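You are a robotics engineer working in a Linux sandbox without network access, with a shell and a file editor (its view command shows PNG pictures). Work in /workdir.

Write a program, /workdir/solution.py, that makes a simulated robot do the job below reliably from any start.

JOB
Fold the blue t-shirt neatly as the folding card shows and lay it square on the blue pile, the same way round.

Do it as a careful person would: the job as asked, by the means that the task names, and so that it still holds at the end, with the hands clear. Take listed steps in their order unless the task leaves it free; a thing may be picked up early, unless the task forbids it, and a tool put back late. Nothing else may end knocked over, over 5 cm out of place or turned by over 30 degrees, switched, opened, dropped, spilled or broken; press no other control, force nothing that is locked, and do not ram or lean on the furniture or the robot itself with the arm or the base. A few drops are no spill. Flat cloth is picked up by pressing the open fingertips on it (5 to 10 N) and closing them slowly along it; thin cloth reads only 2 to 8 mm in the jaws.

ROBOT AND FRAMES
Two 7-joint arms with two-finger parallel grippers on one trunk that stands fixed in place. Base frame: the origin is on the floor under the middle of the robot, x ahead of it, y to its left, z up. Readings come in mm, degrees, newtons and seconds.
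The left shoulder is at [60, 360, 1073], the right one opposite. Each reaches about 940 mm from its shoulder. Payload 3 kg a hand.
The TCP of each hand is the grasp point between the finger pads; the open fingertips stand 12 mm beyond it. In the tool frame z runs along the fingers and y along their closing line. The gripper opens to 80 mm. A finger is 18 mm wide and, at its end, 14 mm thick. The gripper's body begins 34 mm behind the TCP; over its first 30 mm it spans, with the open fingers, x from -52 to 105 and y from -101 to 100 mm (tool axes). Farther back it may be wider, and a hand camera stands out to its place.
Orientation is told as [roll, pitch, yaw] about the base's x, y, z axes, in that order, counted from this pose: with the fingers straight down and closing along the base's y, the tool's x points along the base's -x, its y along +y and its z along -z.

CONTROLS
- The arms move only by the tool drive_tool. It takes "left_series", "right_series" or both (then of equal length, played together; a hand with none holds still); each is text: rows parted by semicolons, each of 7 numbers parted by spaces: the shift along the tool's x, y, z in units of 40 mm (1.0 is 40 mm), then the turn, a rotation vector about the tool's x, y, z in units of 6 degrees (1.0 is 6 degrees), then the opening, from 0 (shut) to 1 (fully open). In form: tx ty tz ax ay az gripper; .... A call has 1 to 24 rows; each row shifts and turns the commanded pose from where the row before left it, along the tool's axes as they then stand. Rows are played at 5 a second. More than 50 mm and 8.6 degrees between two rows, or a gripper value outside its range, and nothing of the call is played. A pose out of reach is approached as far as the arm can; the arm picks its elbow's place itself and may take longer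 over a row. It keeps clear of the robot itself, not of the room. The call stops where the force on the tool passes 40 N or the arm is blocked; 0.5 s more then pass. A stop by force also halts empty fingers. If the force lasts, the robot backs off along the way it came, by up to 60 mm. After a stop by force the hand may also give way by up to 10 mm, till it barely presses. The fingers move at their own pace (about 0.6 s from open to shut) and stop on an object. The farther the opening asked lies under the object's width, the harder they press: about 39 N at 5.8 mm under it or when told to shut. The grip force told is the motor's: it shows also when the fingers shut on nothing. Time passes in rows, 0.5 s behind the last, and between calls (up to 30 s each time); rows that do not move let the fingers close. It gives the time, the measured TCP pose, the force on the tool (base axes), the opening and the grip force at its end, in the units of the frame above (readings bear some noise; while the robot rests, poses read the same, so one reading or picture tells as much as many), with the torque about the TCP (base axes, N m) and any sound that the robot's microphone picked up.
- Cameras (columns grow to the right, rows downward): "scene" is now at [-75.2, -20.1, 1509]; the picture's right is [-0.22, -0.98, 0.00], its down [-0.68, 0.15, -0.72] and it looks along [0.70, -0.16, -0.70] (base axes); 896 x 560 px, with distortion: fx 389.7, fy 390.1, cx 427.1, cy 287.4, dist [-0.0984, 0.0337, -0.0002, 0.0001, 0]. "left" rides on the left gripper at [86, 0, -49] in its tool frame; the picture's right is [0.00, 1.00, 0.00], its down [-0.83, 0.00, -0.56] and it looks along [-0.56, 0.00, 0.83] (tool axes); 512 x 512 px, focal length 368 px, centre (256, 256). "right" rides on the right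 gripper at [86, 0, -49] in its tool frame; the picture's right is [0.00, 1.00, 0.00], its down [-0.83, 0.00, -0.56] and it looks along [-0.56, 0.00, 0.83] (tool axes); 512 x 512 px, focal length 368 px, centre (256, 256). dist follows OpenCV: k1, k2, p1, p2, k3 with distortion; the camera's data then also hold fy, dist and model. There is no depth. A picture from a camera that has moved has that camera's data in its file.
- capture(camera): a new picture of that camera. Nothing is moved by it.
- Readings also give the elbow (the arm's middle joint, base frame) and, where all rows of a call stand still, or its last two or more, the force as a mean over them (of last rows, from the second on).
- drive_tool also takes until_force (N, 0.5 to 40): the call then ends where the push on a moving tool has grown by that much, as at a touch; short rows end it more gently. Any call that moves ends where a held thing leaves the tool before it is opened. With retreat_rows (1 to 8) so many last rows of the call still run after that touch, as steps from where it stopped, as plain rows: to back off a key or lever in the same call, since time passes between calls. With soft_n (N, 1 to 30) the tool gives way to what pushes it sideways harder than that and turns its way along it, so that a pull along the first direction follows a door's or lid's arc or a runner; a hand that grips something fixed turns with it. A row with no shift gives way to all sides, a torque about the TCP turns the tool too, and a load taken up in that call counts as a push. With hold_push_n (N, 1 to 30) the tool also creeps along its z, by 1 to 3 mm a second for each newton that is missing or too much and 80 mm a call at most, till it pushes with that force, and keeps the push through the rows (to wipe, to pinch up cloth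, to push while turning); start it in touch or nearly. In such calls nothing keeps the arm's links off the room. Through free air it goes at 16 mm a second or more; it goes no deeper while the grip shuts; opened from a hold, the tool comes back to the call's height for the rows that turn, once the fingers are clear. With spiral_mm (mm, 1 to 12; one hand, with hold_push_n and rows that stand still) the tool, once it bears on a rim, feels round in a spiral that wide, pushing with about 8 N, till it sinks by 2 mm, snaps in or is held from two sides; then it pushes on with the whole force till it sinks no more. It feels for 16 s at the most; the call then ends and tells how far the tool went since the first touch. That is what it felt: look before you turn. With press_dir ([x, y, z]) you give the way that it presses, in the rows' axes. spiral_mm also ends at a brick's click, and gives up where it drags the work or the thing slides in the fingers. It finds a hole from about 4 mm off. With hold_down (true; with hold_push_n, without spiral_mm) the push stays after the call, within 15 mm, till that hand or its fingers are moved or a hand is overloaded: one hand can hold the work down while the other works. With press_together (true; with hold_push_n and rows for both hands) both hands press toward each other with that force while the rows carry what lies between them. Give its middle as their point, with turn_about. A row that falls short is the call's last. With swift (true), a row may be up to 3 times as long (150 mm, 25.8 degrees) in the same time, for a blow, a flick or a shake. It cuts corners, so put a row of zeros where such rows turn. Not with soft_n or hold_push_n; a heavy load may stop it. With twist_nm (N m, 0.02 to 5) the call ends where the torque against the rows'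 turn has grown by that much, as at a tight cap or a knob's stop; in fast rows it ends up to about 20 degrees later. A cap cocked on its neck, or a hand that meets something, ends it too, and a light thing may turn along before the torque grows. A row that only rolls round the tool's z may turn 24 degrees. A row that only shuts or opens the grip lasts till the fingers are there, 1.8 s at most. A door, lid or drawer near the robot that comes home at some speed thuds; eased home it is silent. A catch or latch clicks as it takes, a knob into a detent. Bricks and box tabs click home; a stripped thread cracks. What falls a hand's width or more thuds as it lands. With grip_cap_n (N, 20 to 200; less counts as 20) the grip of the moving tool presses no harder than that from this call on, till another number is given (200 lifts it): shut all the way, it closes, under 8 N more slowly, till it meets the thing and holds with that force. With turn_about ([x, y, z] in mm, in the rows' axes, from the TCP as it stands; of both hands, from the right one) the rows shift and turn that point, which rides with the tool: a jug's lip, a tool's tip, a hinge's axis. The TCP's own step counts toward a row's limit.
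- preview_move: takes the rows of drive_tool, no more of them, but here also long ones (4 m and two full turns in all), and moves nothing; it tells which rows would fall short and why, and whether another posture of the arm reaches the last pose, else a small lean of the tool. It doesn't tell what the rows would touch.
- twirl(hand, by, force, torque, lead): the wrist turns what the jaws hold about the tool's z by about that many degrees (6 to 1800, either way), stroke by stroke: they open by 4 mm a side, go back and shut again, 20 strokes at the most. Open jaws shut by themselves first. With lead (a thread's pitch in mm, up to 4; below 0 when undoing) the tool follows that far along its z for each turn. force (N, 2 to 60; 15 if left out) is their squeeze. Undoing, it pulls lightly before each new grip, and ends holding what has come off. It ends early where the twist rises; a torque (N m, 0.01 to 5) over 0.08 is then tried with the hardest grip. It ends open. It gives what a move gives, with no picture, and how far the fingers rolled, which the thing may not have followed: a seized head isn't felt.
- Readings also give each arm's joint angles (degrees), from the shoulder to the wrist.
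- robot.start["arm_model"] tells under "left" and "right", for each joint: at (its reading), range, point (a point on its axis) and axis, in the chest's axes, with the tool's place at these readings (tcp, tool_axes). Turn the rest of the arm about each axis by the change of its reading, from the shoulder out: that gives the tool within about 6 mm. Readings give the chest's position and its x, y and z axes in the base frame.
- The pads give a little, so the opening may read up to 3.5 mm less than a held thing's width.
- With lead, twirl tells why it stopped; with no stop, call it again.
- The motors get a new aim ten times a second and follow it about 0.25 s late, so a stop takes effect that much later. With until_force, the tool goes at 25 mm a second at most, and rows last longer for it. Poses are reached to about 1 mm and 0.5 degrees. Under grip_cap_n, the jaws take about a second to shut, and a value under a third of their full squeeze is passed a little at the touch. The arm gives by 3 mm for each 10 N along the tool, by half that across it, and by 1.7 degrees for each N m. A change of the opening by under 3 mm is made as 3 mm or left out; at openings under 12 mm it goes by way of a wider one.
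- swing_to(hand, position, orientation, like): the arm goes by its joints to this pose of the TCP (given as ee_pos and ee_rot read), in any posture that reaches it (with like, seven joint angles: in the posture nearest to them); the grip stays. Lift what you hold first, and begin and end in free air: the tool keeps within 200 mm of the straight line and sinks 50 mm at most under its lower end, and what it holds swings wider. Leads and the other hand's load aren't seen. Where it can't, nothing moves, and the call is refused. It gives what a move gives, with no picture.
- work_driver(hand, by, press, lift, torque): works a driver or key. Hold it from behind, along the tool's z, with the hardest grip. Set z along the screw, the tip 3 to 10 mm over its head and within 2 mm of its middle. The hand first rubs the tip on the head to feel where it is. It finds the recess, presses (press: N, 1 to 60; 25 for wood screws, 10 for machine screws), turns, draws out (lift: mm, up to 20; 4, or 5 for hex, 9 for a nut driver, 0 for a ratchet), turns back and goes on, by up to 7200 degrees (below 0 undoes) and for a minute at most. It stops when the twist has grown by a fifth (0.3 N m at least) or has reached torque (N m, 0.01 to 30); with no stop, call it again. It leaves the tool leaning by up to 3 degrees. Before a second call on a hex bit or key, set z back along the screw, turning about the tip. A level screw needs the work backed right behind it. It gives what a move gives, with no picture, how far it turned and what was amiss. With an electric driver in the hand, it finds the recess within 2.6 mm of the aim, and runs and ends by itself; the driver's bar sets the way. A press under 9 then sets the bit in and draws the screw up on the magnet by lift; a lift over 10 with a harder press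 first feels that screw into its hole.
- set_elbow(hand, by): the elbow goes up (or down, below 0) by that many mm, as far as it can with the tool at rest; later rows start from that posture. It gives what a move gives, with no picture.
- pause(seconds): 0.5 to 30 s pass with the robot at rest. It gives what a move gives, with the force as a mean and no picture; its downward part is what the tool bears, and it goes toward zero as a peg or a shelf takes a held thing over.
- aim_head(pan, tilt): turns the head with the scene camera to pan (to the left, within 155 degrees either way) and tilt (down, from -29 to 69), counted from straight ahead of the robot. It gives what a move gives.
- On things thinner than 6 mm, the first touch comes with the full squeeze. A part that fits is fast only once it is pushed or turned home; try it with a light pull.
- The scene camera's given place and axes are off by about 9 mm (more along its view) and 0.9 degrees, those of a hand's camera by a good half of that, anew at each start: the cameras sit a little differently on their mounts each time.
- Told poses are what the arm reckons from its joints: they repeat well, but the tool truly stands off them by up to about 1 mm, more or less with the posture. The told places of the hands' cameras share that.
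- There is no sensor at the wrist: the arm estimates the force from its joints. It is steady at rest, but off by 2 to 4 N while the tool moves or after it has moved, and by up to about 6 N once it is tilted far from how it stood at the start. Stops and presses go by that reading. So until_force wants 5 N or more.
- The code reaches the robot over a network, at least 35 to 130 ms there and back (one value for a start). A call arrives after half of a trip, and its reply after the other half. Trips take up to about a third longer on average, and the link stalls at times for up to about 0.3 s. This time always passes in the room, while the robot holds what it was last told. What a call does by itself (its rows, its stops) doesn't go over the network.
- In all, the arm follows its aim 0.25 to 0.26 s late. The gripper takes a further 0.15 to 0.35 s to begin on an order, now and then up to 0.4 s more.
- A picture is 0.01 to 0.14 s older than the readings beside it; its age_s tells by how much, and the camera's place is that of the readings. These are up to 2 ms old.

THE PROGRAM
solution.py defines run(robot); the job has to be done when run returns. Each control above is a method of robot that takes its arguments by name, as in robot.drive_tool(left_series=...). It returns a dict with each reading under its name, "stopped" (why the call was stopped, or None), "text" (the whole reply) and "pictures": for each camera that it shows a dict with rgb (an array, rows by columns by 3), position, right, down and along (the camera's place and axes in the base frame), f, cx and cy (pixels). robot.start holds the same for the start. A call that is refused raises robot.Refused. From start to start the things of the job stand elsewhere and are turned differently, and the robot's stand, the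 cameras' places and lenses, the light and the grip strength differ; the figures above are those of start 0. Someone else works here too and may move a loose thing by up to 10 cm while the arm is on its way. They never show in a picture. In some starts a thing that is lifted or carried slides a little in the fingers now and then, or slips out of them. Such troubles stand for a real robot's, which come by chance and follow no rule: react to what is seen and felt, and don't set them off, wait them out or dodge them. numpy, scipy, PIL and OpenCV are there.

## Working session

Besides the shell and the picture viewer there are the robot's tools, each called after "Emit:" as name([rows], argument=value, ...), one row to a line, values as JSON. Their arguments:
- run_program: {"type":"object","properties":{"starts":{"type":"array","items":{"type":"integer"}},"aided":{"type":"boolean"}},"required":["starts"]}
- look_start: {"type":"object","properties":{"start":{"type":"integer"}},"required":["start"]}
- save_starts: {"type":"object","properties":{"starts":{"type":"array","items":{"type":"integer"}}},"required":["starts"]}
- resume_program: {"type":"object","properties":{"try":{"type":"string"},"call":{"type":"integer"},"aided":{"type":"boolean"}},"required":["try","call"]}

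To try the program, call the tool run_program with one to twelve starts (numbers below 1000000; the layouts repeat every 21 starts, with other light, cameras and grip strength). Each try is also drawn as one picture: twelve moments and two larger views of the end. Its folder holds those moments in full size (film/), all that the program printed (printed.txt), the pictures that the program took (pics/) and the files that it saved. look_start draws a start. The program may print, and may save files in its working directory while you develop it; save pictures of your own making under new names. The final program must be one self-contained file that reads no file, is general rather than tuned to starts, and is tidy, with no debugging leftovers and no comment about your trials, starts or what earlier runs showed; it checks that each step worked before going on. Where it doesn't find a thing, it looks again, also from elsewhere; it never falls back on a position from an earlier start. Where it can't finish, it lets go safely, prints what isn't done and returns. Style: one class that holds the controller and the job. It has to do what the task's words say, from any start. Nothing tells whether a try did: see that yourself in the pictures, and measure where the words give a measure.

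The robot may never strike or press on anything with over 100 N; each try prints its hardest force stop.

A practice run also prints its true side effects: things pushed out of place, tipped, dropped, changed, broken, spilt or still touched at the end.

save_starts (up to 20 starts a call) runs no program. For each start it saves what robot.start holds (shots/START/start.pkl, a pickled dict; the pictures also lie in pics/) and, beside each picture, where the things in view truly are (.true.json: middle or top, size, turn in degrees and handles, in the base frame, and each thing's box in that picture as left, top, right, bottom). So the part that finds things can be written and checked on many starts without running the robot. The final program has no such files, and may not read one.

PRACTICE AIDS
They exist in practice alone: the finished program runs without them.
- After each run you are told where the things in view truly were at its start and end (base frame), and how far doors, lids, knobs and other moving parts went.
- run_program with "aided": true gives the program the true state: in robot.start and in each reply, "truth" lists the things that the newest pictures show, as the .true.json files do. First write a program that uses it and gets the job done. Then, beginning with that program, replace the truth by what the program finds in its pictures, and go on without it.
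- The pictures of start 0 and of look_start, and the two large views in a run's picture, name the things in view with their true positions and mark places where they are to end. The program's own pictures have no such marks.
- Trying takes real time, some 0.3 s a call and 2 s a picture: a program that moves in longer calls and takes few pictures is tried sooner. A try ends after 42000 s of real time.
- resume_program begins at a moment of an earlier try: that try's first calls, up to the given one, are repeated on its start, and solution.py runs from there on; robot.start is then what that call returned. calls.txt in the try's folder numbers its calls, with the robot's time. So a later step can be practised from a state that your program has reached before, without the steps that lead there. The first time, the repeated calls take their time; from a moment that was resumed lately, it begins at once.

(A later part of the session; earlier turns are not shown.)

```bash
cd /workdir; cat dev/sol.py
```

```text
"""Fold the blue t-shirt as the card shows and lay it on the blue pile.

Base frame, millimetres and degrees. The shirt is worked on lying along the
table's front edge, hem to the left and collar to the right, because only a
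strip of the table is within reach.
"""
import cv2
import numpy as np
from scipy.optimize import least_squares
from scipy.spatial.transform import Rotation

HANDS = ("left", "right")
SIDE = {"left": 1, "right": -1}
UP = np.array([0.0, 0.0, 1.0])
FINGERTIP = 12.0
CAMERA_IN_TOOL = np.array([86.0, 0.0, -49.0])
CAMERA_AXIS = np.array([-0.5617, 0.0, 0.8274])
SHOULDER = np.array([60.0, 360.0, 1073.0])
WRIST_BACK, WRIST_ASIDE, WRIST_REACH = 207.0, 88.0, 708.0


class ShirtFolder:
    class Failed(Exception):
        """A step did not work out."""

    def __init__(self, robot):
        self.robot = robot
        self.state = dict(robot.start)
        self.aim = {h: self.measured(h) for h in HANDS}
        self.opening = {h: 1.0 for h in HANDS}
        self.mount = {h: np.zeros(6) for h in HANDS}
        self.table = 740.0
        self.p = {}

    def note(self, tag):
        pass

    # ------------------------------------------------------------ geometry

    @staticmethod
    def heading(azimuth):
        a = np.radians(azimuth)
        return np.array([np.cos(a), np.sin(a), 0.0])

    @staticmethod
    def azimuth(v):
        return float(np.degrees(np.arctan2(v[1], v[0])))

    def attitude(self, yaw, lean=0.0, toward=0.0):
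        """Fingers down, turned by yaw, then leant toward an azimuth."""
        tilt = Rotation.from_rotvec(lean * self.heading(toward - 90), degrees=True)
        return (tilt * Rotation.from_euler("z", yaw, degrees=True)).as_matrix() @ np.diag([-1.0, 1, -1])

    def at(self, xy, height):
        return np.array([xy[0], xy[1], self.table + height])

    @staticmethod
    def overreach(hand, position, axes):
        """By how much the wrist would be too far from the shoulder."""
        arm = position - WRIST_BACK * axes[:, 2] - SHOULDER * [1, SIDE[hand], 1]
        along = arm @ axes[:, 2]
        aside = np.sqrt(arm @ arm - along ** 2) - WRIST_ASIDE
        return np.hypot(along, aside) - WRIST_REACH

    def within_reach(self, hand, position, axes, toward=None, most=80, spare=0.0):
        """The axes, leant no further toward an azimuth (outward if None) than the reach calls for."""
        if toward is None:
            toward = self.azimuth(position - SHOULDER * [1, SIDE[hand], 1])
        degree = Rotation.from_rotvec(self.heading(toward - 90), degrees=True).as_matrix()
        for _ in range(most):
            miss = self.overreach(hand, position, axes)
            if miss <= -spare or self.overreach(hand, position, degree @ axes) > miss:
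                break
            axes = degree @ axes
        return axes

    def pose(self, hand, position, yaw, lean=0.0, toward=None, most=80, spare=5.0):
        position = np.asarray(position, float)
        if toward is None:
            toward = self.azimuth(position - SHOULDER * [1, SIDE[hand], 1])
        return position, self.within_reach(hand, position, self.attitude(yaw, lean, toward), toward, int(most - lean), spare)

    # -------------------------------------------------------------- motion

    def measured(self, hand):
        turn = Rotation.from_euler("xyz", self.state[hand + "_ee_rot"], degrees=True)
        return np.array(self.state[hand + "_ee_pos"], float), turn.as_matrix() @ np.diag([-1.0, 1, -1])

    def width(self, hand):
        return self.state[hand + "_grip_width"]

    def play(self, rows, **options):
        """Drive through rows of (position, axes, opening); tell whether all were reached."""
        count = len(next(iter(rows.values())))
        for first in range(0, count, 24):
            series = {}
            for hand, poses in rows.items():
                position, axes = self.aim[hand]
                text = []
                for to, to_axes, opening in poses[first:first + 24]:
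                    shift = axes.T @ (to - position) / 40
                    turn = Rotation.from_matrix(axes.T @ to_axes).as_rotvec(degrees=True) / 6
                    text.append(" ".join(f"{v:.4f}" for v in (*shift, *turn, opening)))
                    position, axes = to, to_axes
                series[hand + "_series"] = "; ".join(text)
                self.aim[hand], self.opening[hand] = (position, axes), opening
            self.state.update(self.robot.drive_tool(**series, **options))
            reached = not self.state["stopped"]
            for hand in rows:
                position, axes = self.measured(hand)
                off = np.linalg.norm(position - self.aim[hand][0])
                twist = np.degrees(Rotation.from_matrix(axes.T @ self.aim[hand][1]).magnitude())
                if off > 6 or twist > 2.5 or self.state["stopped"] or "hold_push_n" in options:
                    self.aim[hand] = position, axes
                reached &= off < 12 and twist < 6
            if not reached:
                return False
        return True

    def leg(self, start, goal, step, turn):
        """Rows that take the hands straight from one set of poses to the next."""
        for count in range(1, 200):
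            rows, fine = {}, True
            for h, (position, axes, opening) in goal.items():
                spin = Rotation.from_matrix(start[h][1].T @ axes).as_rotvec()
                rows[h] = []
                last = start[h]
                for t in np.arange(1, count + 1) / count:
                    p = start[h][0] + (position - start[h][0]) * t
                    a = self.within_reach(h, p, start[h][1] @ Rotation.from_rotvec(spin * t).as_matrix(), spare=-8)
                    fine &= np.linalg.norm(p - last[0]) <= step
                    fine &= np.degrees(Rotation.from_matrix(last[1].T @ a).magnitude()) <= turn
                    last = p, a, opening
                    rows[h].append(last)
            if fine:
                return rows
        raise self.Failed("a move could not be planned")

    def move(self, step=120.0, turn=22.0, **ways):
        """Take the hands together through waypoints (position, axes, opening); what is left out stays."""
        options = {k: ways.pop(k) for k in list(ways) if k not in HANDS}
        ways = {h: w if isinstance(w, list) else [w] for h, w in ways.items()}
        rows = {h: [(*self.aim[h], self.opening[h])] for h in ways}
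        for i in range(max(map(len, ways.values()))):
            now = {h: rows[h][-1] for h in ways}
            points = {h: (*way[min(i, len(way) - 1)], None, None, None) for h, way in ways.items()}
            goal = {h: [old if new is None else np.asarray(new, float) for old, new in zip(now[h], points[h])]
                    for h in ways}
            for h, more in self.leg(now, goal, step, turn).items():
                rows[h] += more
        if step > 49 or turn > 8.5:
            options["swift"] = True
        return self.play({h: r[1:] for h, r in rows.items()}, **options)

    def relax(self, hand):
        """Bring an elbow that has wandered aside back up."""
        if abs(self.state[hand + "_joint angles"][2]) > 60:
            try:
                self.state.update(self.robot.swing_to(
                    hand=hand, position=list(self.state[hand + "_ee_pos"]),
                    orientation=list(self.state[hand + "_ee_rot"]), like=[0, 20, 0, 90, 0, 80, 0]))
            except self.robot.Refused:
                return
            self.aim[hand] = self.measured(hand)

    def pinch(self, grips, thickness, opening):
        """Press the open fingertips on the cloth at the given poses and close them along it."""
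        self.move(**{h: [(p + 45 * UP, axes, opening), (p + (thickness - 2) * UP,)]
                     for h, (p, axes) in grips.items()})
        self.note("over")
        self.play({h: [(*self.aim[h], opening)] * 2 for h in grips}, hold_push_n=6)
        self.note("pressed")
        steps = self.p.get("close", (0.0,))
        self.play({h: [(*self.aim[h], opening * s) for s in steps] for h in grips}, hold_push_n=6)
        self.note("pinched")

    def let_go(self, outward, sweep=40.0):
        """Open and stroke the edge that stood in the jaws flat, outward, then rise."""
        self.move(step=45, turn=8, **{h: (None, None, 0.3) for h in outward})
        self.move(step=25, turn=8, **{h: [(self.aim[h][0] + sweep * d,), (self.aim[h][0] + (sweep + 10) * d + 22 * UP,)]
                                      for h, d in outward.items()})
        self.move(**{h: (self.aim[h][0] + 90 * UP, None, 1.0) for h in outward})

    # -------------------------------------------------------------- vision

    @staticmethod
    def shifted(picture, mount):
        """The picture with its camera moved and turned in its own axes."""
        axes = np.array([picture["right"], picture["down"], picture["along"]], float)
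        right, down, along = Rotation.from_rotvec(mount[3:], degrees=True).as_matrix() @ axes
        return {**picture, "position": picture["position"] + mount[:3] @ axes,
                "right": right, "down": down, "along": along}

    @staticmethod
    def project(picture, points):
        d = np.asarray(points, float) - picture["position"]
        depth = np.maximum(d @ picture["along"], 1e-3)
        x = np.clip(d @ picture["right"] / depth, -2, 2)
        y = np.clip(d @ picture["down"] / depth, -2, 2)
        k1, k2, p1, p2, k3 = picture.get("dist", np.zeros(5))
        r2 = x * x + y * y
        radial = 1 + r2 * (k1 + r2 * (k2 + r2 * k3))
        u = x * radial + 2 * p1 * x * y + p2 * (r2 + 2 * x * x)
        v = y * radial + 2 * p2 * x * y + p1 * (r2 + 2 * y * y)
        return np.stack([picture["cx"] + picture["f"] * u,
                         picture["cy"] + picture.get("fy", picture["f"]) * v], -1).astype(np.float32)

    def look(self, camera):
        """A new picture, with its mount corrected and the part that fingers hide marked."""
        picture = self.robot.capture(camera=camera)["pictures"][camera]
        picture = self.shifted(picture, self.mount.get(camera, np.zeros(6)))
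        free = np.ones(picture["rgb"].shape[:2], np.uint8)
        if camera in HANDS:
            position, axes = self.measured(camera)
            gap = self.width(camera) / 2
            for sign in (1, -1):
                box = [(x, sign * y, z) for x in (-14, 13) for y in (gap - 5, gap + 30) for z in (-30, 14)]
                corners = self.project(picture, position + np.array(box) @ axes.T)
                cv2.fillConvexPoly(free, cv2.convexHull(corners.astype(np.int32)), 0)
        picture["free"] = free
        return picture

    def camera_pose(self, hand, target, distance, axes):
        """The tool pose whose camera looks at the target from that distance."""
        for _ in range(30):
            position = target - axes @ (distance * CAMERA_AXIS + CAMERA_IN_TOOL)
            axes = self.within_reach(hand, position, axes, most=2, spare=10)
        return position, axes

    @staticmethod
    def blueness(rgb):
        colour = cv2.GaussianBlur(rgb.astype(np.float32), (0, 0), 0.8)
        return (colour[..., 2] - colour[..., 0]) / (colour[..., 2] + colour[..., 0] + 25)

    def blue(self, picture):
        """Above 0 where the picture shows blue cloth, whatever the colour cast."""
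        tone = self.blueness(picture["rgb"])
        light = picture["rgb"].sum(2, dtype=np.float32)
        ground = np.percentile(tone[light > np.percentile(light, 70)], 15)
        rich = tone[(tone > ground + 0.15) & (light > 100)]
        return tone - ground - (0.45 * (np.median(rich) - ground) if len(rich) > 300 else 0.2)

    @staticmethod
    def grid(centre, half, cell=1.0):
        """Points of a level plane; rows run along x, columns along y."""
        x = centre[0] + np.arange(-half[0], half[0], cell)
        y = centre[1] + np.arange(-half[1], half[1], cell)
        return np.stack([*np.meshgrid(x, y, indexing="ij"), np.full((len(x), len(y)), centre[2])], -1)

    def outlines(self, pictures, centre, half, cell=1.0, least=15000):
        """Outlines of the blue things in a level plane, each spot judged from the steepest view."""
        plane = self.grid(centre, half, cell)
        best = np.zeros(plane.shape[:2], np.float32)
        mask = np.zeros(plane.shape[:2], np.uint8)
        for picture in pictures:
            pixels = self.project(picture, plane)
            ray = picture["position"] - plane
            steep = ray[..., 2] / np.linalg.norm(ray, axis=-1)
            steep *= cv2.remap(picture["free"], pixels, None, cv2.INTER_NEAREST)
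            shown = cv2.remap(self.blue(picture), pixels, None, cv2.INTER_LINEAR, borderMode=cv2.BORDER_REPLICATE) > 0
            mask = np.where(steep > best, shown, mask).astype(np.uint8)
            best = np.maximum(best, steep)
        mask = cv2.morphologyEx(mask, cv2.MORPH_OPEN, np.ones((3, 3), np.uint8))
        found = cv2.findContours(mask, cv2.RETR_EXTERNAL, cv2.CHAIN_APPROX_NONE)[0]
        found = sorted(found, key=cv2.contourArea, reverse=True)
        return [plane[c[:, 0, 1], c[:, 0, 0], :2] for c in found if cv2.contourArea(c) * cell ** 2 > least]

    @staticmethod
    def area(outline):
        return cv2.contourArea(outline.astype(np.float32))

    @staticmethod
    def middle(outline):
        m = cv2.moments(outline.astype(np.float32))
        return np.array([m["m10"], m["m01"]]) / m["m00"]

    def farthest(self, outline, azimuth):
        reach = outline @ self.heading(azimuth)[:2]
        return outline[reach > reach.max() - 1.5].mean(0)

    def box(self, outline, near):
        """The smallest rectangle round an outline: middle, azimuth (close to near), length, width."""
        turn = cv2.minAreaRect(outline.astype(np.float32))[2]
        turn = near + (turn - near + 45) % 90 - 45
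        frame = np.array([self.heading(turn)[:2], self.heading(turn + 90)[:2]])
        local = outline @ frame.T
        return (local.max(0) + local.min(0)) / 2 @ frame, turn, *np.ptp(local, axis=0)

    def track(self, pictures, centre):
        """Pixels of the same bits of cloth in all pictures, NaN where one is not seen."""
        half, patch, search = 170, 14, 34
        plane = self.grid(centre, (half, half))
        maps = [self.project(p, plane) for p in pictures]
        views = []
        for picture, pixels in zip(pictures, maps):
            grey = cv2.remap(np.log(picture["rgb"].sum(2, dtype=np.float32) + 30), pixels, None, cv2.INTER_LINEAR)
            grey = cv2.GaussianBlur(grey, (0, 0), 0.9)
            grey -= cv2.GaussianBlur(grey, (0, 0), 4)
            views.append(grey / np.sqrt(cv2.GaussianBlur(grey * grey, (0, 0), 5) + 1e-5))
        cloth = cv2.remap(self.blue(pictures[0]), maps[0], None, cv2.INTER_LINEAR) > 0
        edge = patch + search
        tracks = []
        for i in range(edge, 2 * half - edge, 8):
            for j in range(edge, 2 * half - edge, 8):
                if not cloth[i - 8:i + 9, j - 8:j + 9].all():
                    continue
< truncated lines 307-373 >
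... 0)[2:]))
        self.pile = self.box(pile, 0)
        self.heap = next(o for o in things if o is not pile)

    def calibrate(self):
        """Look at the shirt from several sides to learn how the hand cameras sit."""
        middle = self.middle(self.heap)
        spots = {h: self.at(middle + (-25, 170 * SIDE[h] + 20), 25) for h in HANDS}
        pictures = {h: [] for h in HANDS}
        views = ((0, -22, 270, (0, 0)), (-60, 0, 250, (0, 0)), (0, 10, 330, (0, 0)),
                 (0, -10, 220, (-50, 0)), (70, 0, 270, (-20, 0)))
        for yaw, lean, distance, aside in views:
            self.move(**{h: [self.camera_pose(h, spots[h] + (*aside, 0), distance, self.attitude(yaw, lean)), ()]
                         for h in HANDS})
            for h in HANDS:
                pictures[h].append(self.look(h))
        for h in HANDS:
            mount = self.fit_mount(pictures[h], spots[h])
            if mount is None:
                raise self.Failed("the hand cameras could not be calibrated")
            self.mount[h] = mount

    def find_front_edge(self):
        """The table's front edge: the strongest straight step from dark to light near the robot."""
        y = self.middle(self.heap)[1]
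        near = self.heap[:, 0].min()
        spots = {h: self.at((near, y + 190 * SIDE[h]), 0) for h in HANDS}
        self.move(**{h: [self.camera_pose(h, spots[h], 380, self.attitude(0, -30)), ()] for h in HANDS})
        pictures = [self.look(h) for h in HANDS]
        self.heap = self.outlines([*pictures, self.overview], self.at((near + 130, y), 12), (220, 340))[0]
        points = []
        for picture, spot in zip(pictures, spots.values()):
            plane = self.grid(spot - (90, 0, 0), (130, 150))
            pixels = self.project(picture, plane)
            light = cv2.remap(np.log(picture["rgb"].sum(2, dtype=np.float32) + 30), pixels, None, cv2.INTER_LINEAR)
            cloth = cv2.remap(self.blue(picture), pixels, None, cv2.INTER_LINEAR) > 0
            light = cv2.GaussianBlur(light, (9, 3), 0)
            rise = (light[6:] - light[:-6]) * (cv2.dilate(cloth.astype(np.uint8), np.ones((13, 5)))[3:-3] == 0)
            points += [plane[3 + rise[:, j].argmax(), j, :2] for j in range(0, rise.shape[1], 5)]
        x, slope = self.line(points)
        self.edge = x + abs(slope) * 300

    def feel_table(self):
        spot = (self.edge + 90, self.heap[:, 1].max() + 150)
        self.move(left=[(self.at(spot, 160), self.attitude(0)), (self.at(spot, 40),)])
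        self.move(left=(self.at(spot, -15),), step=5, turn=8, until_force=6)
        if not self.state["stopped"]:
            raise self.Failed("the table top was not felt")
        self.table = self.measured("left")[0][2] - FINGERTIP
        self.move(left=(self.at(spot, 160),))

    def find_pile(self):
        """Look straight down on the pile and measure its top."""
        axes = self.attitude(90, 22, -90)
        pictures = []
        for aside in (-70, 0):
            eye = self.at(self.pile[0] + (aside - 15, 0), 450)
            self.move(right=[(eye - axes @ CAMERA_IN_TOOL, axes, 1.0), ()])
            pictures.insert(0, self.look("right"))
        centre = self.at(self.pile[0], 40)
        tracks = self.track(pictures, centre)
        self.pile_top = centre[2] = np.median(self.triangulate(pictures, tracks)[0][:, 2]) if len(tracks) > 3 else centre[2]
        things = self.outlines(pictures[:1], centre, (270, 220), least=50000)
        if not things:
            raise self.Failed("the pile was not found")
        self.pile = self.box(things[0], 0)

    def view_shirt(self, height, y=(170, -230)):
        """The shirt's outline at that height over the table, from both hand cameras."""
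        axes = self.attitude(0, -8)
        self.move(**{h: [(self.at((self.edge + 30, v), 440) - axes @ CAMERA_IN_TOOL, axes, 1.0), ()]
                     for h, v in zip(HANDS, y)})
        for h in HANDS:
            self.relax(h)
        self.pictures = [self.look(h) for h in HANDS]
        right = self.pile[0][1] + self.pile[3] / 2 + 25
        centre = self.at((self.edge + 220, (right + 480) / 2), height)
        things = self.outlines(self.pictures, centre, (320, (480 - right) / 2))
        if not things:
            raise self.Failed("the shirt was not found")
        return things[0]

    # ------------------------------------------------------------- the job

    def level_grip(self, hand, xy, yaw, toward, lean=0):
        """Fingertips on the table at xy, leant about their closing line as far as the reach needs."""
        axes = self.pose(hand, self.at(xy, 50), yaw, lean, toward, most=20, spare=0)[1]
        fingers = axes[:, 2]
        return self.at(xy, 9 * np.hypot(*fingers[:2])) - FINGERTIP * fingers, axes

    @staticmethod
    def profile(outline, azimuth, step=5.0):
        """Points along the near (180) or far (0) side of an outline, from right to left."""
        sign = np.cos(np.radians(azimuth))
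        y = np.arange(outline[:, 1].min() + step, outline[:, 1].max() - step, step)
        return np.array([(sign * (sign * outline[abs(outline[:, 1] - v) <= 3, 0]).max(), v) for v in y])

    @staticmethod
    def line(points):
        """x at y = 0 and the slope of the line that most of the points lie on."""
        x, y = np.transpose(points)
        return least_squares(lambda k: k[0] + k[1] * y - x, np.polyfit(y, x, 1)[::-1], loss="cauchy", f_scale=3).x

    def take_side(self):
        """Pinch the hem corner and the cuff that belong to one side of the shirt."""
        near = self.profile(self.heap, 180)
        near = near[near[:, 1] < near[-1, 1] - 110]
        notch = np.argmax(near[4:, 0] - near[:-4, 0])
        turn = -np.degrees(np.arctan(self.line(near[notch + 6:])[1]))
        rough = self.farthest(self.heap[self.heap[:, 1] > near[-1, 1]], turn + 12), near[notch] + (0, 8)
        poses = (self.camera_pose("left", self.at(rough[0] - (25, 10), 10), 230, self.attitude(-70, 12, 70)),
                 self.camera_pose("right", self.at(rough[1] + (10, -10), 10), 230, self.attitude(0, -25)))
        self.move(**{h: [pose, ()] for h, pose in zip(HANDS, poses)})
        close = [self.outlines([self.look(h)], self.at(xy, z), (45, 45), least=500)
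                 for h, xy, z in zip(HANDS, rough, (15, 10))]
        if not all(close):
            raise self.Failed("the hem corner and the cuff were not found")
        corner = self.farthest(close[0][0], turn + 12)
        cuff = self.farthest(close[1][0], turn + 135)
        self.found = corner, cuff, turn, rough
        across, inward, back, opening = self.p.get("hem", (30, 9, 22, 0.38))
        hem_xy = corner - (inward * self.heading(turn) + back * self.heading(turn + 90))[:2]
        cuff_xy = cuff + (9 * self.heading(turn) - 17 * self.heading(turn + 90))[:2]
        yaw = turn - 15
        self.pinch({"left": self.level_grip("left", hem_xy, yaw + across - 90, yaw + across - 90),
                    "right": self.level_grip("right", cuff_xy, yaw, yaw)}, 10, opening)

    def side_pose(self, x, height, lean, y=0.0, x_right=None, rise=None):
        """Both hands on the shirt's side: the hem corner at that place, the cuff beside it."""
        span = self.p.get("span", 525)
        rise = self.p.get("rise", 110) if rise is None else rise
        left = self.at((x, self.hem_y + y), height)
        right = self.at((x if x_right is None else x_right, self.hem_y + y - span), height + rise)
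        return {"left": self.pose("left", left, -90, lean, 0, spare=10), "right": self.pose("right", right, 90, lean, 0, spare=10)}

    def follow(self, poses, **options):
        return self.move(**{h: [pose[h] for pose in poses] for h in poses[0]}, **options)

    def spread(self):
        """Lift the shirt by its side and lay it face down, from the far side toward the robot."""
        self.hem_y = 250.0
        self.centre_x = max(self.edge - self.p.get("over", 5), 530) + 140
        slide = self.p.get("slide", 0)
        first = {h: (self.aim[h][0] + 90 * UP,) for h in HANDS}
        high = 738 - self.p.get("rise", 110)
        half = {"left": self.pose("left", self.at((700, 190), 330), -80, 15), "right": self.pose("right", self.at((640, -250), 400), 50, 15)}
        self.follow([first, half, self.side_pose(620, high + 15, 45, -slide)], step=80)
        self.note("hanging")
        tuck, far = self.p.get("tuck", (75, 215))
        x = self.centre_x
        self.follow([self.side_pose(x + far - 150, high - tuck + 25, 45, -slide), self.side_pose(x + far - 40, high - tuck, 45, -slide),
                     self.side_pose(x + far, high - tuck - 50, 45, -slide)], step=70)
        self.note("tucked")
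        self.follow([self.side_pose(x + far - 40, high - tuck - 130, 40, -slide),
                     self.side_pose(x + 40, 230, 30, -slide * 0.7, x + 10, 105),
                     self.side_pose(x - 100, 105, 15, -slide * 0.3, x - 175, 100),
                     self.side_pose(x - 198, 42, 0, 0, max(x - 292, 385), 72)], step=70)
        self.note("spread")

    def fold_near_side(self):
        x = self.centre_x - 140
        span = self.p.get("span", 525)
        way = {h: [] for h in HANDS}
        for angle in (70, 105, 145, 180):
            c, s = np.cos(np.radians(angle)), np.sin(np.radians(angle))
            way["left"].append((self.at((x - 70 * c, self.hem_y), 24 + 45 * s), self.attitude(-90 + self.p.get("hem", (30,))[0] * angle / 180)))
            way["right"].append((self.at((x - 192 * c, self.hem_y - span), 26 + 125 * s), self.attitude(90 + 35 * angle / 180)))
        self.move(step=70, **way)
        self.note("near folded")
        self.let_go({"left": self.heading(self.p.get("hem", (30,))[0]), "right": self.heading(35)})

    def side_line(self, outline, azimuth):
        return self.line(self.profile(outline, azimuth)[12:-3])

    def fold_far_side(self):
        outline = self.view_shirt(6)
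        self.note("viewed")
        near = self.side_line(outline, 180)
        corner = self.farthest(outline, 45)
        limit = self.p.get("limit", 905)
        far = outline[outline[:, 1] < outline[:, 1].min() + 220, 0].max()
        grips, ends = {}, {}
        for h, x in (("left", min(corner[0] - 18, limit - 5)), ("right", min(far - 35, limit))):
            y = SIDE[h] * ((SIDE[h] * outline[abs(outline[:, 0] - x) < 6, 1]).max() - 12)
            grips[h] = self.level_grip(h, (x, y), 0, 0)
            ends[h] = near[0] + near[1] * y + self.p.get("width", 280), x, y
        self.found = near, corner, far, ends
        self.pinch(grips, 10, 0.5)
        way = {h: [] for h in HANDS}
        for angle in (25, 60, 100, 140, 180):
            c, s = np.cos(np.radians(angle)), np.sin(np.radians(angle))
            for h, (line, x, y) in ends.items():
                radius = x - line - 12 * angle / 180
                point = self.at((line + radius * c, y), 24 + 0.8 * radius * s)
                way[h].append(self.pose(h, point, -SIDE[h] * angle * self.p.get("flip", 1.0)))
        self.move(step=70, **way)
        self.note("far folded")
        self.let_go({h: self.heading(SIDE[h] * (270 - 180 * self.p.get("flip", 1.0))) for h in HANDS}, 30)

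    def fold_hem(self):
        outline = self.view_shirt(8)
        self.note("viewed")
        near, far = self.side_line(outline, 180), self.side_line(outline, 0)
        hem, collar = outline[:, 1].max(), outline[:, 1].min()
        opening = self.p.get("hem_open", 0.75)
        xs = {"right": max(near[0] + near[1] * hem + 2, self.edge + 10)}
        xs["left"] = max(far[0] + far[1] * hem - 2, xs["right"] + 222 + 56 * opening)
        spots = {}
        for h, x in xs.items():
            y = outline[abs(outline[:, 0] - x + 30 * SIDE[h]) < 12, 1].max()
            spots[h] = (x, y + 3) + 40 * opening * self.heading(-90 - 45 * SIDE[h])[:2]
        self.found = near, far, hem, collar, spots
        self.pinch({h: self.level_grip(h, spots[h], -45 * SIDE[h], -45 * SIDE[h], 20) for h in HANDS}, 12, opening)
        top = self.p.get("lift", 330)
        start = np.mean([xy[1] for xy in spots.values()])
        end = self.p.get("end", -110)

        def both(t, height):
            poses = {}
            for h, (x, _) in spots.items():
                yaw = -SIDE[h] * 45 * (1 - self.p.get("unyaw", 0.5) * t)
                poses[h] = self.pose(h, self.at((x, start + (end - start) * t), height), yaw, 20, -45 * SIDE[h])
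            return poses

        self.follow([both(0, 70), both(0, 200), both(0, top)], step=70)
        self.note("hem up")
        self.follow([both(0.35, 0.8 * top), both(0.7, 0.45 * top), both(0.93, 70), both(1.0, 36)], step=70)
        self.note("hem folded")
        self.let_go({h: self.heading(-90) for h in HANDS})

    def turn_onto_pile(self):
        outline = self.view_shirt(14, (150, -190))
        self.note("viewed")
        middle, turn, length, width = self.box(outline, -90)
        self.found = middle, turn, length, width
        self.move(left=((450, 600, 1100), self.attitude(0)), right=(None,))
        inside, opening = self.p.get("last", (24, 0.85))
        xy = middle - (length / 2 - inside) * self.heading(turn)[:2]
        self.pinch({"right": self.level_grip("right", xy, turn + 90, turn + 90)}, 16, opening)
        along = self.heading(turn)
        self.move(step=70, right=[self.pose("right", self.at(xy, z) + s * along, turn + 90, spare=5)
                                  for s, z in ((10, 70), (70, 190), (180, 320), (300, 440))])
        self.note("lifted")
        centre, turn, pile_length = self.pile[:3]
        along = self.heading(turn)
        near = np.array([*centre, self.pile_top]) - pile_length / 2 * along
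        self.move(step=70, **self.p.get("watch", {}), right=[self.pose("right", near + 130 * along + (0, 300, 410), turn - 50, 25, spare=5),
                                  self.pose("right", near + 230 * along + 400 * UP, turn - 90, 55, turn)])
        self.note("carried")
        way = []
        for s, z in ((335, 385), (325, 335), (250, 255), (150, 160), (60, 70), (15, 28)):
            lean = 30 + 35 * z / 385
            while self.overreach("right", near + s * along + z * UP, self.attitude(turn - 90, lean, turn)) > 6:
                s -= 2
            way.append((near + s * along + z * UP, self.attitude(turn - 90, lean, turn)))
        self.move(step=49, right=way[:2])
        self.note("touched down")
        self.move(step=49, right=way[2:])
        self.note("laid")
        self.move(step=45, turn=8, right=(None, None, 0.6))
        position, axes = self.aim["right"]
        self.move(step=45, turn=8, right=[(position - 45 * axes[:, 2] - 15 * along,), (position - 50 * along + 130 * UP,)])

    def job(self):
        self.survey()
        self.calibrate()
        self.find_front_edge()
        self.feel_table()
        self.find_pile()
        self.take_side()
        self.spread()
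        self.fold_near_side()
        self.fold_far_side()
        self.fold_hem()
        self.turn_onto_pile()
```

```bash
cd /workdir; sed -n 300,378p dev/sol.py; echo ------; cat dev/hook.py dev/r3.py dev/r4.py dev/s.py dev/l.sh dev/kin.py
```

```text
        cloth = cv2.remap(self.blue(pictures[0]), maps[0], None, cv2.INTER_LINEAR) > 0
        edge = patch + search
        tracks = []
        for i in range(edge, 2 * half - edge, 8):
            for j in range(edge, 2 * half - edge, 8):
                if not cloth[i - 8:i + 9, j - 8:j + 9].all():
                    continue
                sample = views[0][i - patch:i + patch + 1, j - patch:j + patch + 1]
                seen = [maps[0][i, j]]
                for view, pixels in zip(views[1:], maps[1:]):
                    spot = self.match(view[i - edge:i + edge + 1, j - edge:j + edge + 1], sample)
                    if spot is None:
                        seen.append((np.nan, np.nan))
                    else:
                        (a, b), (da, db) = np.divmod(spot + (i - search, j - search), 1)
                        cell = pixels[int(a):int(a) + 2, int(b):int(b) + 2]
                        seen.append(np.einsum("a,b,abk->k", (1 - da, da), (1 - db, db), cell))
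                tracks.append(seen)
        tracks = np.array(tracks, float).reshape(-1, len(pictures), 2)
        return tracks[np.isfinite(tracks[..., 0]).sum(1) >= min(3, len(pictures))]

    @staticmethod
    def match(area, sample):
        """Where the sample lies in the area, if that is beyond doubt."""
        s = cv2.matchTemplate(area, sample, cv2.TM_CCOEFF_NORMED)
        a, b = np.unravel_index(s.argmax(), s.shape)
        if not (0 < a < len(s) - 1 and 0 < b < len(s) - 1) or s[a, b] < 0.45:
            return None
        best = s[a, b]
        da = (s[a + 1, b] - s[a - 1, b]) / (2 * (2 * best - s[a + 1, b] - s[a - 1, b]) + 1e-9)
        db = (s[a, b + 1] - s[a, b - 1]) / (2 * (2 * best - s[a, b + 1] - s[a, b - 1]) + 1e-9)
        s[max(a - 3, 0):a + 4, max(b - 3, 0):b + 4] = 0
        return np.array([a + da, b + db]) if s.max() < 0.8 * best else None

    @staticmethod
    def triangulate(pictures, tracks):
        """The points that the tracks show, and by how many pixels each sight misses its point."""
        seen = np.isfinite(tracks[..., 0])
        origins = np.array([p["position"] for p in pictures])
        rays = np.stack([np.c_[(np.nan_to_num(tracks[:, k]) - (p["cx"], p["cy"])) / p["f"], np.ones(len(tracks))]
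                         @ np.array([p["right"], p["down"], p["along"]]) for k, p in enumerate(pictures)], 1)
        rays /= np.linalg.norm(rays, axis=2, keepdims=True)
        across = (np.eye(3) - rays[..., :, None] * rays[..., None, :]) * seen[..., None, None]
        points = np.linalg.solve(across.sum(1), np.einsum("nkij,kj->ni", across, origins)[..., None])[..., 0]
        sight = points[:, None] - origins
        miss = np.einsum("nkij,nkj->nki", across, sight) / np.linalg.norm(sight, axis=2, keepdims=True)
        return points, miss[seen] * pictures[0]["f"]

    def fit_mount(self, pictures, centre):
        """The shift of a hand camera on its mount that makes its pictures agree."""
        tracks = self.track(pictures, centre)
        if len(tracks) < 20:
            return None

        def misses(mount):
            miss = self.triangulate([self.shifted(p, mount) for p in pictures], tracks)[1]
            soft = miss / (1 + (miss ** 2).sum(1, keepdims=True)) ** 0.4
            return np.r_[soft.ravel() / 0.7, mount / (5, 5, 5, 0.5, 0.5, 0.5)]

        return least_squares(misses, np.zeros(6)).x

    # ------------------------------------------------------ getting ready

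    def park(self):
        self.move(**{h: ((400, 620 * SIDE[h], 1100), self.attitude(0), 1.0) for h in HANDS})

    def survey(self):
        """Find the shirt and the pile roughly, from the head."""
        self.park()
        self.overview = self.look("scene")
        things = self.outlines([self.overview], self.at((750, -200), 20), (400, 950), 3.0, 25000)
        if len(things) < 2:
            raise self.Failed("the shirt and the pile were not both found")
        pile = max(things, key=lambda o: self.area(o) / np.prod(self.box(o, 0)[2:]))
        self.pile = self.box(pile, 0)
        self.heap = next(o for o in things if o is not pile)

    def calibrate(self):
        """Look at the shirt from several sides to learn how the hand cameras sit."""
------


import os, time, pickle, traceback
RUN = os.getcwd()
START = int(RUN.split('start')[-1].split('_')[0]) if 'start' in RUN else 0
class Spy:
    def __init__(s, robot): s.r = robot; s.start = robot.start; s.Refused = robot.Refused; s.n = 0; s.truth = robot.start.get('truth')
    def __getattr__(s, name):
        def f(**kw):
            out = getattr(s.r, name)(**kw); s.n += 1
            if out.get('truth'): s.truth = out['truth']
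            return out
        return f
class Dev(ShirtFolder):
    shots = ('hanging', 'tucked', 'spread', 'near folded', 'far folded', 'hem up', 'hem folded', 'lifted', 'carried', 'touched down', 'laid')
    def log(s, text): open('log.txt', 'a').write(text+'\n')
    def note(s, tag):
        if tag in s.shots: s.tag = tag; s.look('scene')
        if tag in ('carried', 'touched down', 'laid') and s.p.get('watch'): s.tag = tag; s.look('left')
        if tag == 'pinched':
            for h in HANDS:
                if s.opening[h] == 0: s.tag = tag; s.look(h)
        l = s.state; t = [t for t in (s.robot.truth or []) if t.get('name') == 'blue t-shirt']
        i = lambda v: str(np.round(v).astype(int).tolist()).replace(' ', '')
        x = '%d %s t%.1f L%s w%.1f R%s w%.1f' % (s.robot.n, tag, l['time'], i(l['left_ee_pos']), l['left_grip_width'], i(l['right_ee_pos']), l['right_grip_width'])
        if s.p.get('joints'): x += ' J%s%s' % (i(l['left_joint angles']), i(l['right_joint angles']))
        if tag in ('pressed', 'pinched'): x += ' F%.0f,%.0f' % (l['left_force'][2], l['right_force'][2])
        elif t and tag != 'over': x += ' own%s neck%s o%.2f top%d' % (i(t[0]['own_corners']), i(t[0]['neck']), t[0]['lies_open'], t[0]['top_z'])
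        s.log(x+' @'+time.strftime('%H:%M'))
        s.save()
    def save(s):
        pickle.dump({k: v for k, v in s.__dict__.items() if k not in ('robot', 'state', 'pictures', 'overview')}, open('state%03d.pkl' % s.robot.n, 'wb'))
    def play(s, rows, **o):
        ok = super().play(rows, **o)
        if not ok and 'until_force' not in o and 'hold_push_n' not in o:
            s.log('   SHORT call %d %s %s' % (s.robot.n, {h: (np.round(r[-1][0]).tolist(), np.round(s.measured(h)[0]).tolist()) for h, r in rows.items()}, ' | '.join(l for l in s.state['text'].split('\n') if 'row' in l or 'short' in l)[:300]))
        return ok
    def look(s, camera):
        p = super().look(camera); os.makedirs('v', exist_ok=True)
        name = 'v/%03d_%s_%s' % (s.robot.n, getattr(s, 'tag', 'x').replace(' ', ''), camera); s.tag = getattr(s, 'stage', 'x')
        cv2.imwrite(name+'.jpg', p['rgb'][..., ::-1], [cv2.IMWRITE_JPEG_QUALITY, 96])
        pickle.dump({k: (np.packbits(v) if k == 'free' else v) for k, v in p.items() if k != 'rgb'}, open(name+'.cam', 'wb'))
        return p
    def stages(s, *names):
        try:
            for n in names:
                s.tag = s.stage = n.replace('_', ''); s.found = None; getattr(s, n)(); s.note('== '+n)
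                if s.found is not None: s.log('   found '+repr(s.found).replace('array', '').replace('np.float64', '').replace('\n', ''))
        except Exception:
            s.log(traceback.format_exc())
        finally:
            s.log('pile %s top %s edge %s table %s mount %s' % tuple(getattr(s, k, None) for k in ('pile', 'pile_top', 'edge', 'table', 'mount')))
    def final(s):
        axes = s.attitude(90, 22, -90)
        s.move(right=[(s.at(s.pile[0] + (-30, 0), 480) - axes @ CAMERA_IN_TOOL, axes, 1.0), ()]); s.look('right'); s.look('left')
    def watch(s):
        s.p['watch'] = dict(left=[((620, 400, 1080), s.attitude(-45, 20, -60)), ((720, 120, 1020), s.attitude(-90, 45, -90))])
    def restore(s, run, n):
        s.__dict__.update(pickle.load(open('/workdir/runs/%s/state%03d.pkl' % (run, n), 'rb'))); s.robot.n = n
np.set_printoptions(precision=1, suppress=True, legacy='1.25')
def run(robot):
    s = Dev(Spy(robot)); s.shots=(); s.p['joints']=1
    def poly(P):
        P=np.array(P,float); return np.concatenate([np.linspace(a,b,int(np.linalg.norm(b-a))) for a,b in zip(P,np.roll(P,-1,0))])
    def view(height,y=(170,-230)):
        axes = s.attitude(0, -8)
        s.move(**{h: [(s.at((s.edge + 30, v), 440-65) - axes @ CAMERA_IN_TOOL, axes, 1.0), ()] for h, v in zip(HANDS, y)})
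        n=s.centre_x-140
        if s.stage=='foldfarside': return poly([(n,275),(n+365,275),(n+385,-150),(n+410,-320),(n+220,-385),(n,-370)])
        if s.stage=='foldhem': return poly([(n,275),(n+280,275),(n+280,-385),(n,-385)])
        return poly([(n,190),(n+280,190),(n+280,-175),(n,-175)])
    def nopinch(grips,thickness,opening):
        s.move(**{h: [(p + 45 * UP, axes, opening), (p + 8 * UP,)] for h, (p, axes) in grips.items()})
        s.log('  pinch '+str({h:(g[0].round().tolist(),int(np.degrees(np.arccos(min(1,-g[1][2,2]))))) for h,g in grips.items()}))
    s.pinch=nopinch; s.save=lambda:0; s.view_shirt=view
    s.stages('survey','calibrate','find_front_edge','find_pile')
    t=s.table
    ts=s.take_side
    def lifted(grips,*a):
        s.table=t+65; s.pinch=nopinch; nopinch({h:(p+65*UP,a_) for h,(p,a_) in grips.items()},*a)
    s.pinch=lifted
    s.stages('take_side'); s.pile_top+=10
    s.stages('spread','fold_near_side','fold_far_side','fold_hem','turn_onto_pile')
def run(robot):
    s = Dev(Spy(robot)); k=START%12; s.watch(); s.p['joints']=1
    s.p.update(tuck=[(75,215),(55,215),(75,215),(95,215),(75,215),(75,245)][k%6], slide=[0,0,40][k%3], flip=[1,1,1,0][k%4],
               last=[(24,.85),(14,.6),(24,.85),(34,1.)][(k//3)%4], close=(0.,) if k%2 else (.5,0.), hem=(30 if k not in (2,5,7,11) else 0,9,22,.38))
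    s.log(str({a:b for a,b in s.p.items() if a!='watch'}))
    s.stages('survey','calibrate','find_front_edge','feel_table','find_pile','take_side','spread','fold_near_side','fold_far_side','fold_hem','turn_onto_pile','final')
"""s.py runglob pattern[,pattern] [cols] [H] [x0,x1,y0,y1,z]: sheet of my saved pictures (v/*.jpg)"""
import sys; sys.path.insert(0,'/workdir/dev')
from tl import *
def loadv(f):
    p=pickle.load(open(f[:-4]+'.cam','rb')); p['rgb']=cv2.imread(f[:-4]+'.jpg')[...,::-1].copy()
    h,w=p['rgb'].shape[:2]; p['free']=np.unpackbits(p['free'])[:h*w].reshape(h,w); return p
def runs(a):
    return sorted(sum([glob.glob('/workdir/runs/'+b+'*' if '_' not in b else '/workdir/runs/'+b) for b in a.split(',')],[]),key=lambda d:(d.split('/')[-1][:3],int(d.split('start')[-1].split('_')[0])))
def mosaic(ps,box,H):
    res=(box[1]-box[0])/H; xs=np.arange(box[1],box[0],-res); ys=np.arange(box[3],box[2],-res)
    X,Y=np.meshgrid(xs,ys,indexing='ij'); P=np.stack([X,Y,np.full_like(X,box[4])],-1)
    best=np.zeros(X.shape); out=np.zeros(X.shape+(3,),np.uint8)
    for p in ps:
        uv=project(p,P).astype(np.float32); r=p['position']-P; st=r[...,2]/np.linalg.norm(r,axis=-1)*cv2.remap(p['free'],uv,None,cv2.INTER_NEAREST)
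        im=top(p,*box,res=res); im=cv2.convertScaleAbs(im,alpha=150/np.percentile(p['rgb'],80)); out[st>best]=im[st>best]; best=np.maximum(best,st)
    return out
if __name__=='__main__':
    a=sys.argv[1:]+[None]*5; H=int(a[3] or 300); ims=[]
    for d in runs(a[0]):
        for pat in a[1].split(','):
            join='+' in pat; pat=pat.replace('+',''); idx=None
            if '@' in pat: pat,idx=pat.split('@')
            fs=sorted(glob.glob(d+'/v/*'+pat+'*.jpg'))
            groups=[fs[i:i+2] for i in range(0,len(fs),2)] if join else [[f] for f in fs]
            if idx is not None: groups=groups[int(idx):][:1]
            if not groups: ims.append(np.zeros((9,9,3),np.uint8))
            for g in groups:
                f=g[0]
                if a[4]: im=mosaic([loadv(f) for f in g],[float(v) for v in a[4].split(',')],H)
                else:
                    im=cv2.imread(f); c=[int(v) for v in os.environ.get('C','30,480,150,780').split(',')]
                    im=im[c[0]:c[1],c[2]:c[3]] if 'scene' in f else im[::-1,::-1]
                    im=cv2.convertScaleAbs(cv2.resize(im,None,fx=H/im.shape[0],fy=H/im.shape[0],interpolation=cv2.INTER_AREA),alpha=1.2)
                cv2.putText(im,d.split('start')[-1]+' '+os.path.basename(f)[:-4],(3,H-6),0,.45,(0,255,255),1); ims.append(im)
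    sheet(ims,min(int(a[2] or 4),len(ims)),'/workdir/pics/'+os.environ.get('O','a')+'.jpg')
#!/bin/bash
# l.sh runglob regex : filtered logs
for d in $(ls -d runs/$1* | sort -V); do echo "-- ${d#runs/}"; grep -E "$2" $d/log.txt | sed -e "${3:-s/ own\[.*//}" | cut -c1-${W:-250}; done
import numpy as np, pickle
from scipy.spatial.transform import Rotation as Rot
from scipy.optimize import least_squares
from base import rot, V, rpy
M = pickle.load(open('/workdir/shots/0/start.pkl','rb'))['arm_model']
def fk(h,q):
    m=M[h]; R=np.eye(3); t=np.zeros(3); pts=[]
    for a,p,d in zip(np.array(m['axis']),np.array(m['point']),np.radians(np.array(q)-m['at'])):
        pts.append(R@p+t+[0,0,1073]); r=Rot.from_rotvec(a*d).as_matrix(); t=t+R@(p-r@p); R=R@r
    return R@m['tcp']+t+[0,0,1073], R@np.array(m['tool_axes']).T, pts
def ik(h,p,R,q0=None):
    lo,hi=np.array(M[h]['range']).T
    q0=np.array(q0 if q0 is not None else [0,30,0,90,0,60,0],float)
    def f(q):
        a,b,_=fk(h,q); return np.r_[a-p,Rot.from_matrix(b@R.T).as_rotvec(degrees=True)*5,(q-q0)*.003]
    s=least_squares(f,np.clip(q0,lo+1,hi-1),bounds=(lo,hi),max_nfev=60); return s.x,np.linalg.norm(s.fun[:6])
if __name__=='__main__':
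    for pit in (15,0,-15,-30,-45,-60,-75,-90):
        x=700
        while ik('right',V(x,-360,752),rot(0,pit,0))[1]<1: x+=10
        print(pit,x-10,ik('right',V(x-10,-360,752),rot(0,pit,0))[0].round())
```

```bash
cd /workdir; ls runs | tail -30; ls runs/017_start11 runs/017_start11/v | head -80; ls start0/pics
```

```text
013_start0
013_start1
013_start10
013_start11
013_start2
013_start3
013_start4
013_start5
013_start6
013_start7
013_start8
013_start9
014_start16
014_start3
014_start7
015_start3
015_start7
016_start7
017_start0
017_start1
017_start10
017_start11
017_start2
017_start3
017_start4
017_start5
017_start6
017_start7
017_start8
017_start9
runs/017_start11:
calls.txt
film
film.png
log.txt
pics
printed.txt
solution.py
state002.pkl
state017.pkl
state020.pkl
state023.pkl
state027.pkl
state031.pkl
state032.pkl
state035.pkl
state037.pkl
state039.pkl
state041.pkl
state043.pkl
state046.pkl
state049.pkl
state050.pkl
state051.pkl
state054.pkl
state056.pkl
state059.pkl
state062.pkl
state063.pkl
state064.pkl
state067.pkl
state069.pkl
state071.pkl
state074.pkl
state078.pkl
state080.pkl
state081.pkl
state083.pkl
state085.pkl
state088.pkl
state091.pkl
state094.pkl
state096.pkl
state099.pkl
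v

runs/017_start11/v:
002_survey_scene.cam
002_survey_scene.jpg
004_calibrate_left.cam
004_calibrate_left.jpg
005_calibrate_right.cam
005_calibrate_right.jpg
007_calibrate_left.cam
007_calibrate_left.jpg
008_calibrate_right.cam
008_calibrate_right.jpg
010_calibrate_left.cam
010_calibrate_left.jpg
011_calibrate_right.cam
011_calibrate_right.jpg
013_calibrate_left.cam
013_calibrate_left.jpg
014_calibrate_right.cam
014_calibrate_right.jpg
016_calibrate_left.cam
016_calibrate_left.jpg
017_calibrate_right.cam
017_calibrate_right.jpg
019_findfrontedge_left.cam
019_findfrontedge_left.jpg
020_findfrontedge_right.cam
020_findfrontedge_right.jpg
025_findpile_right.cam
025_findpile_right.jpg
027_findpile_right.cam
027_findpile_right.jpg
029_takeside_left.cam
029_takeside_left.jpg
030_takeside_right.cam
000_left.json
000_left.png
000_right.json
000_right.png
000_scene.json
000_scene.png
```

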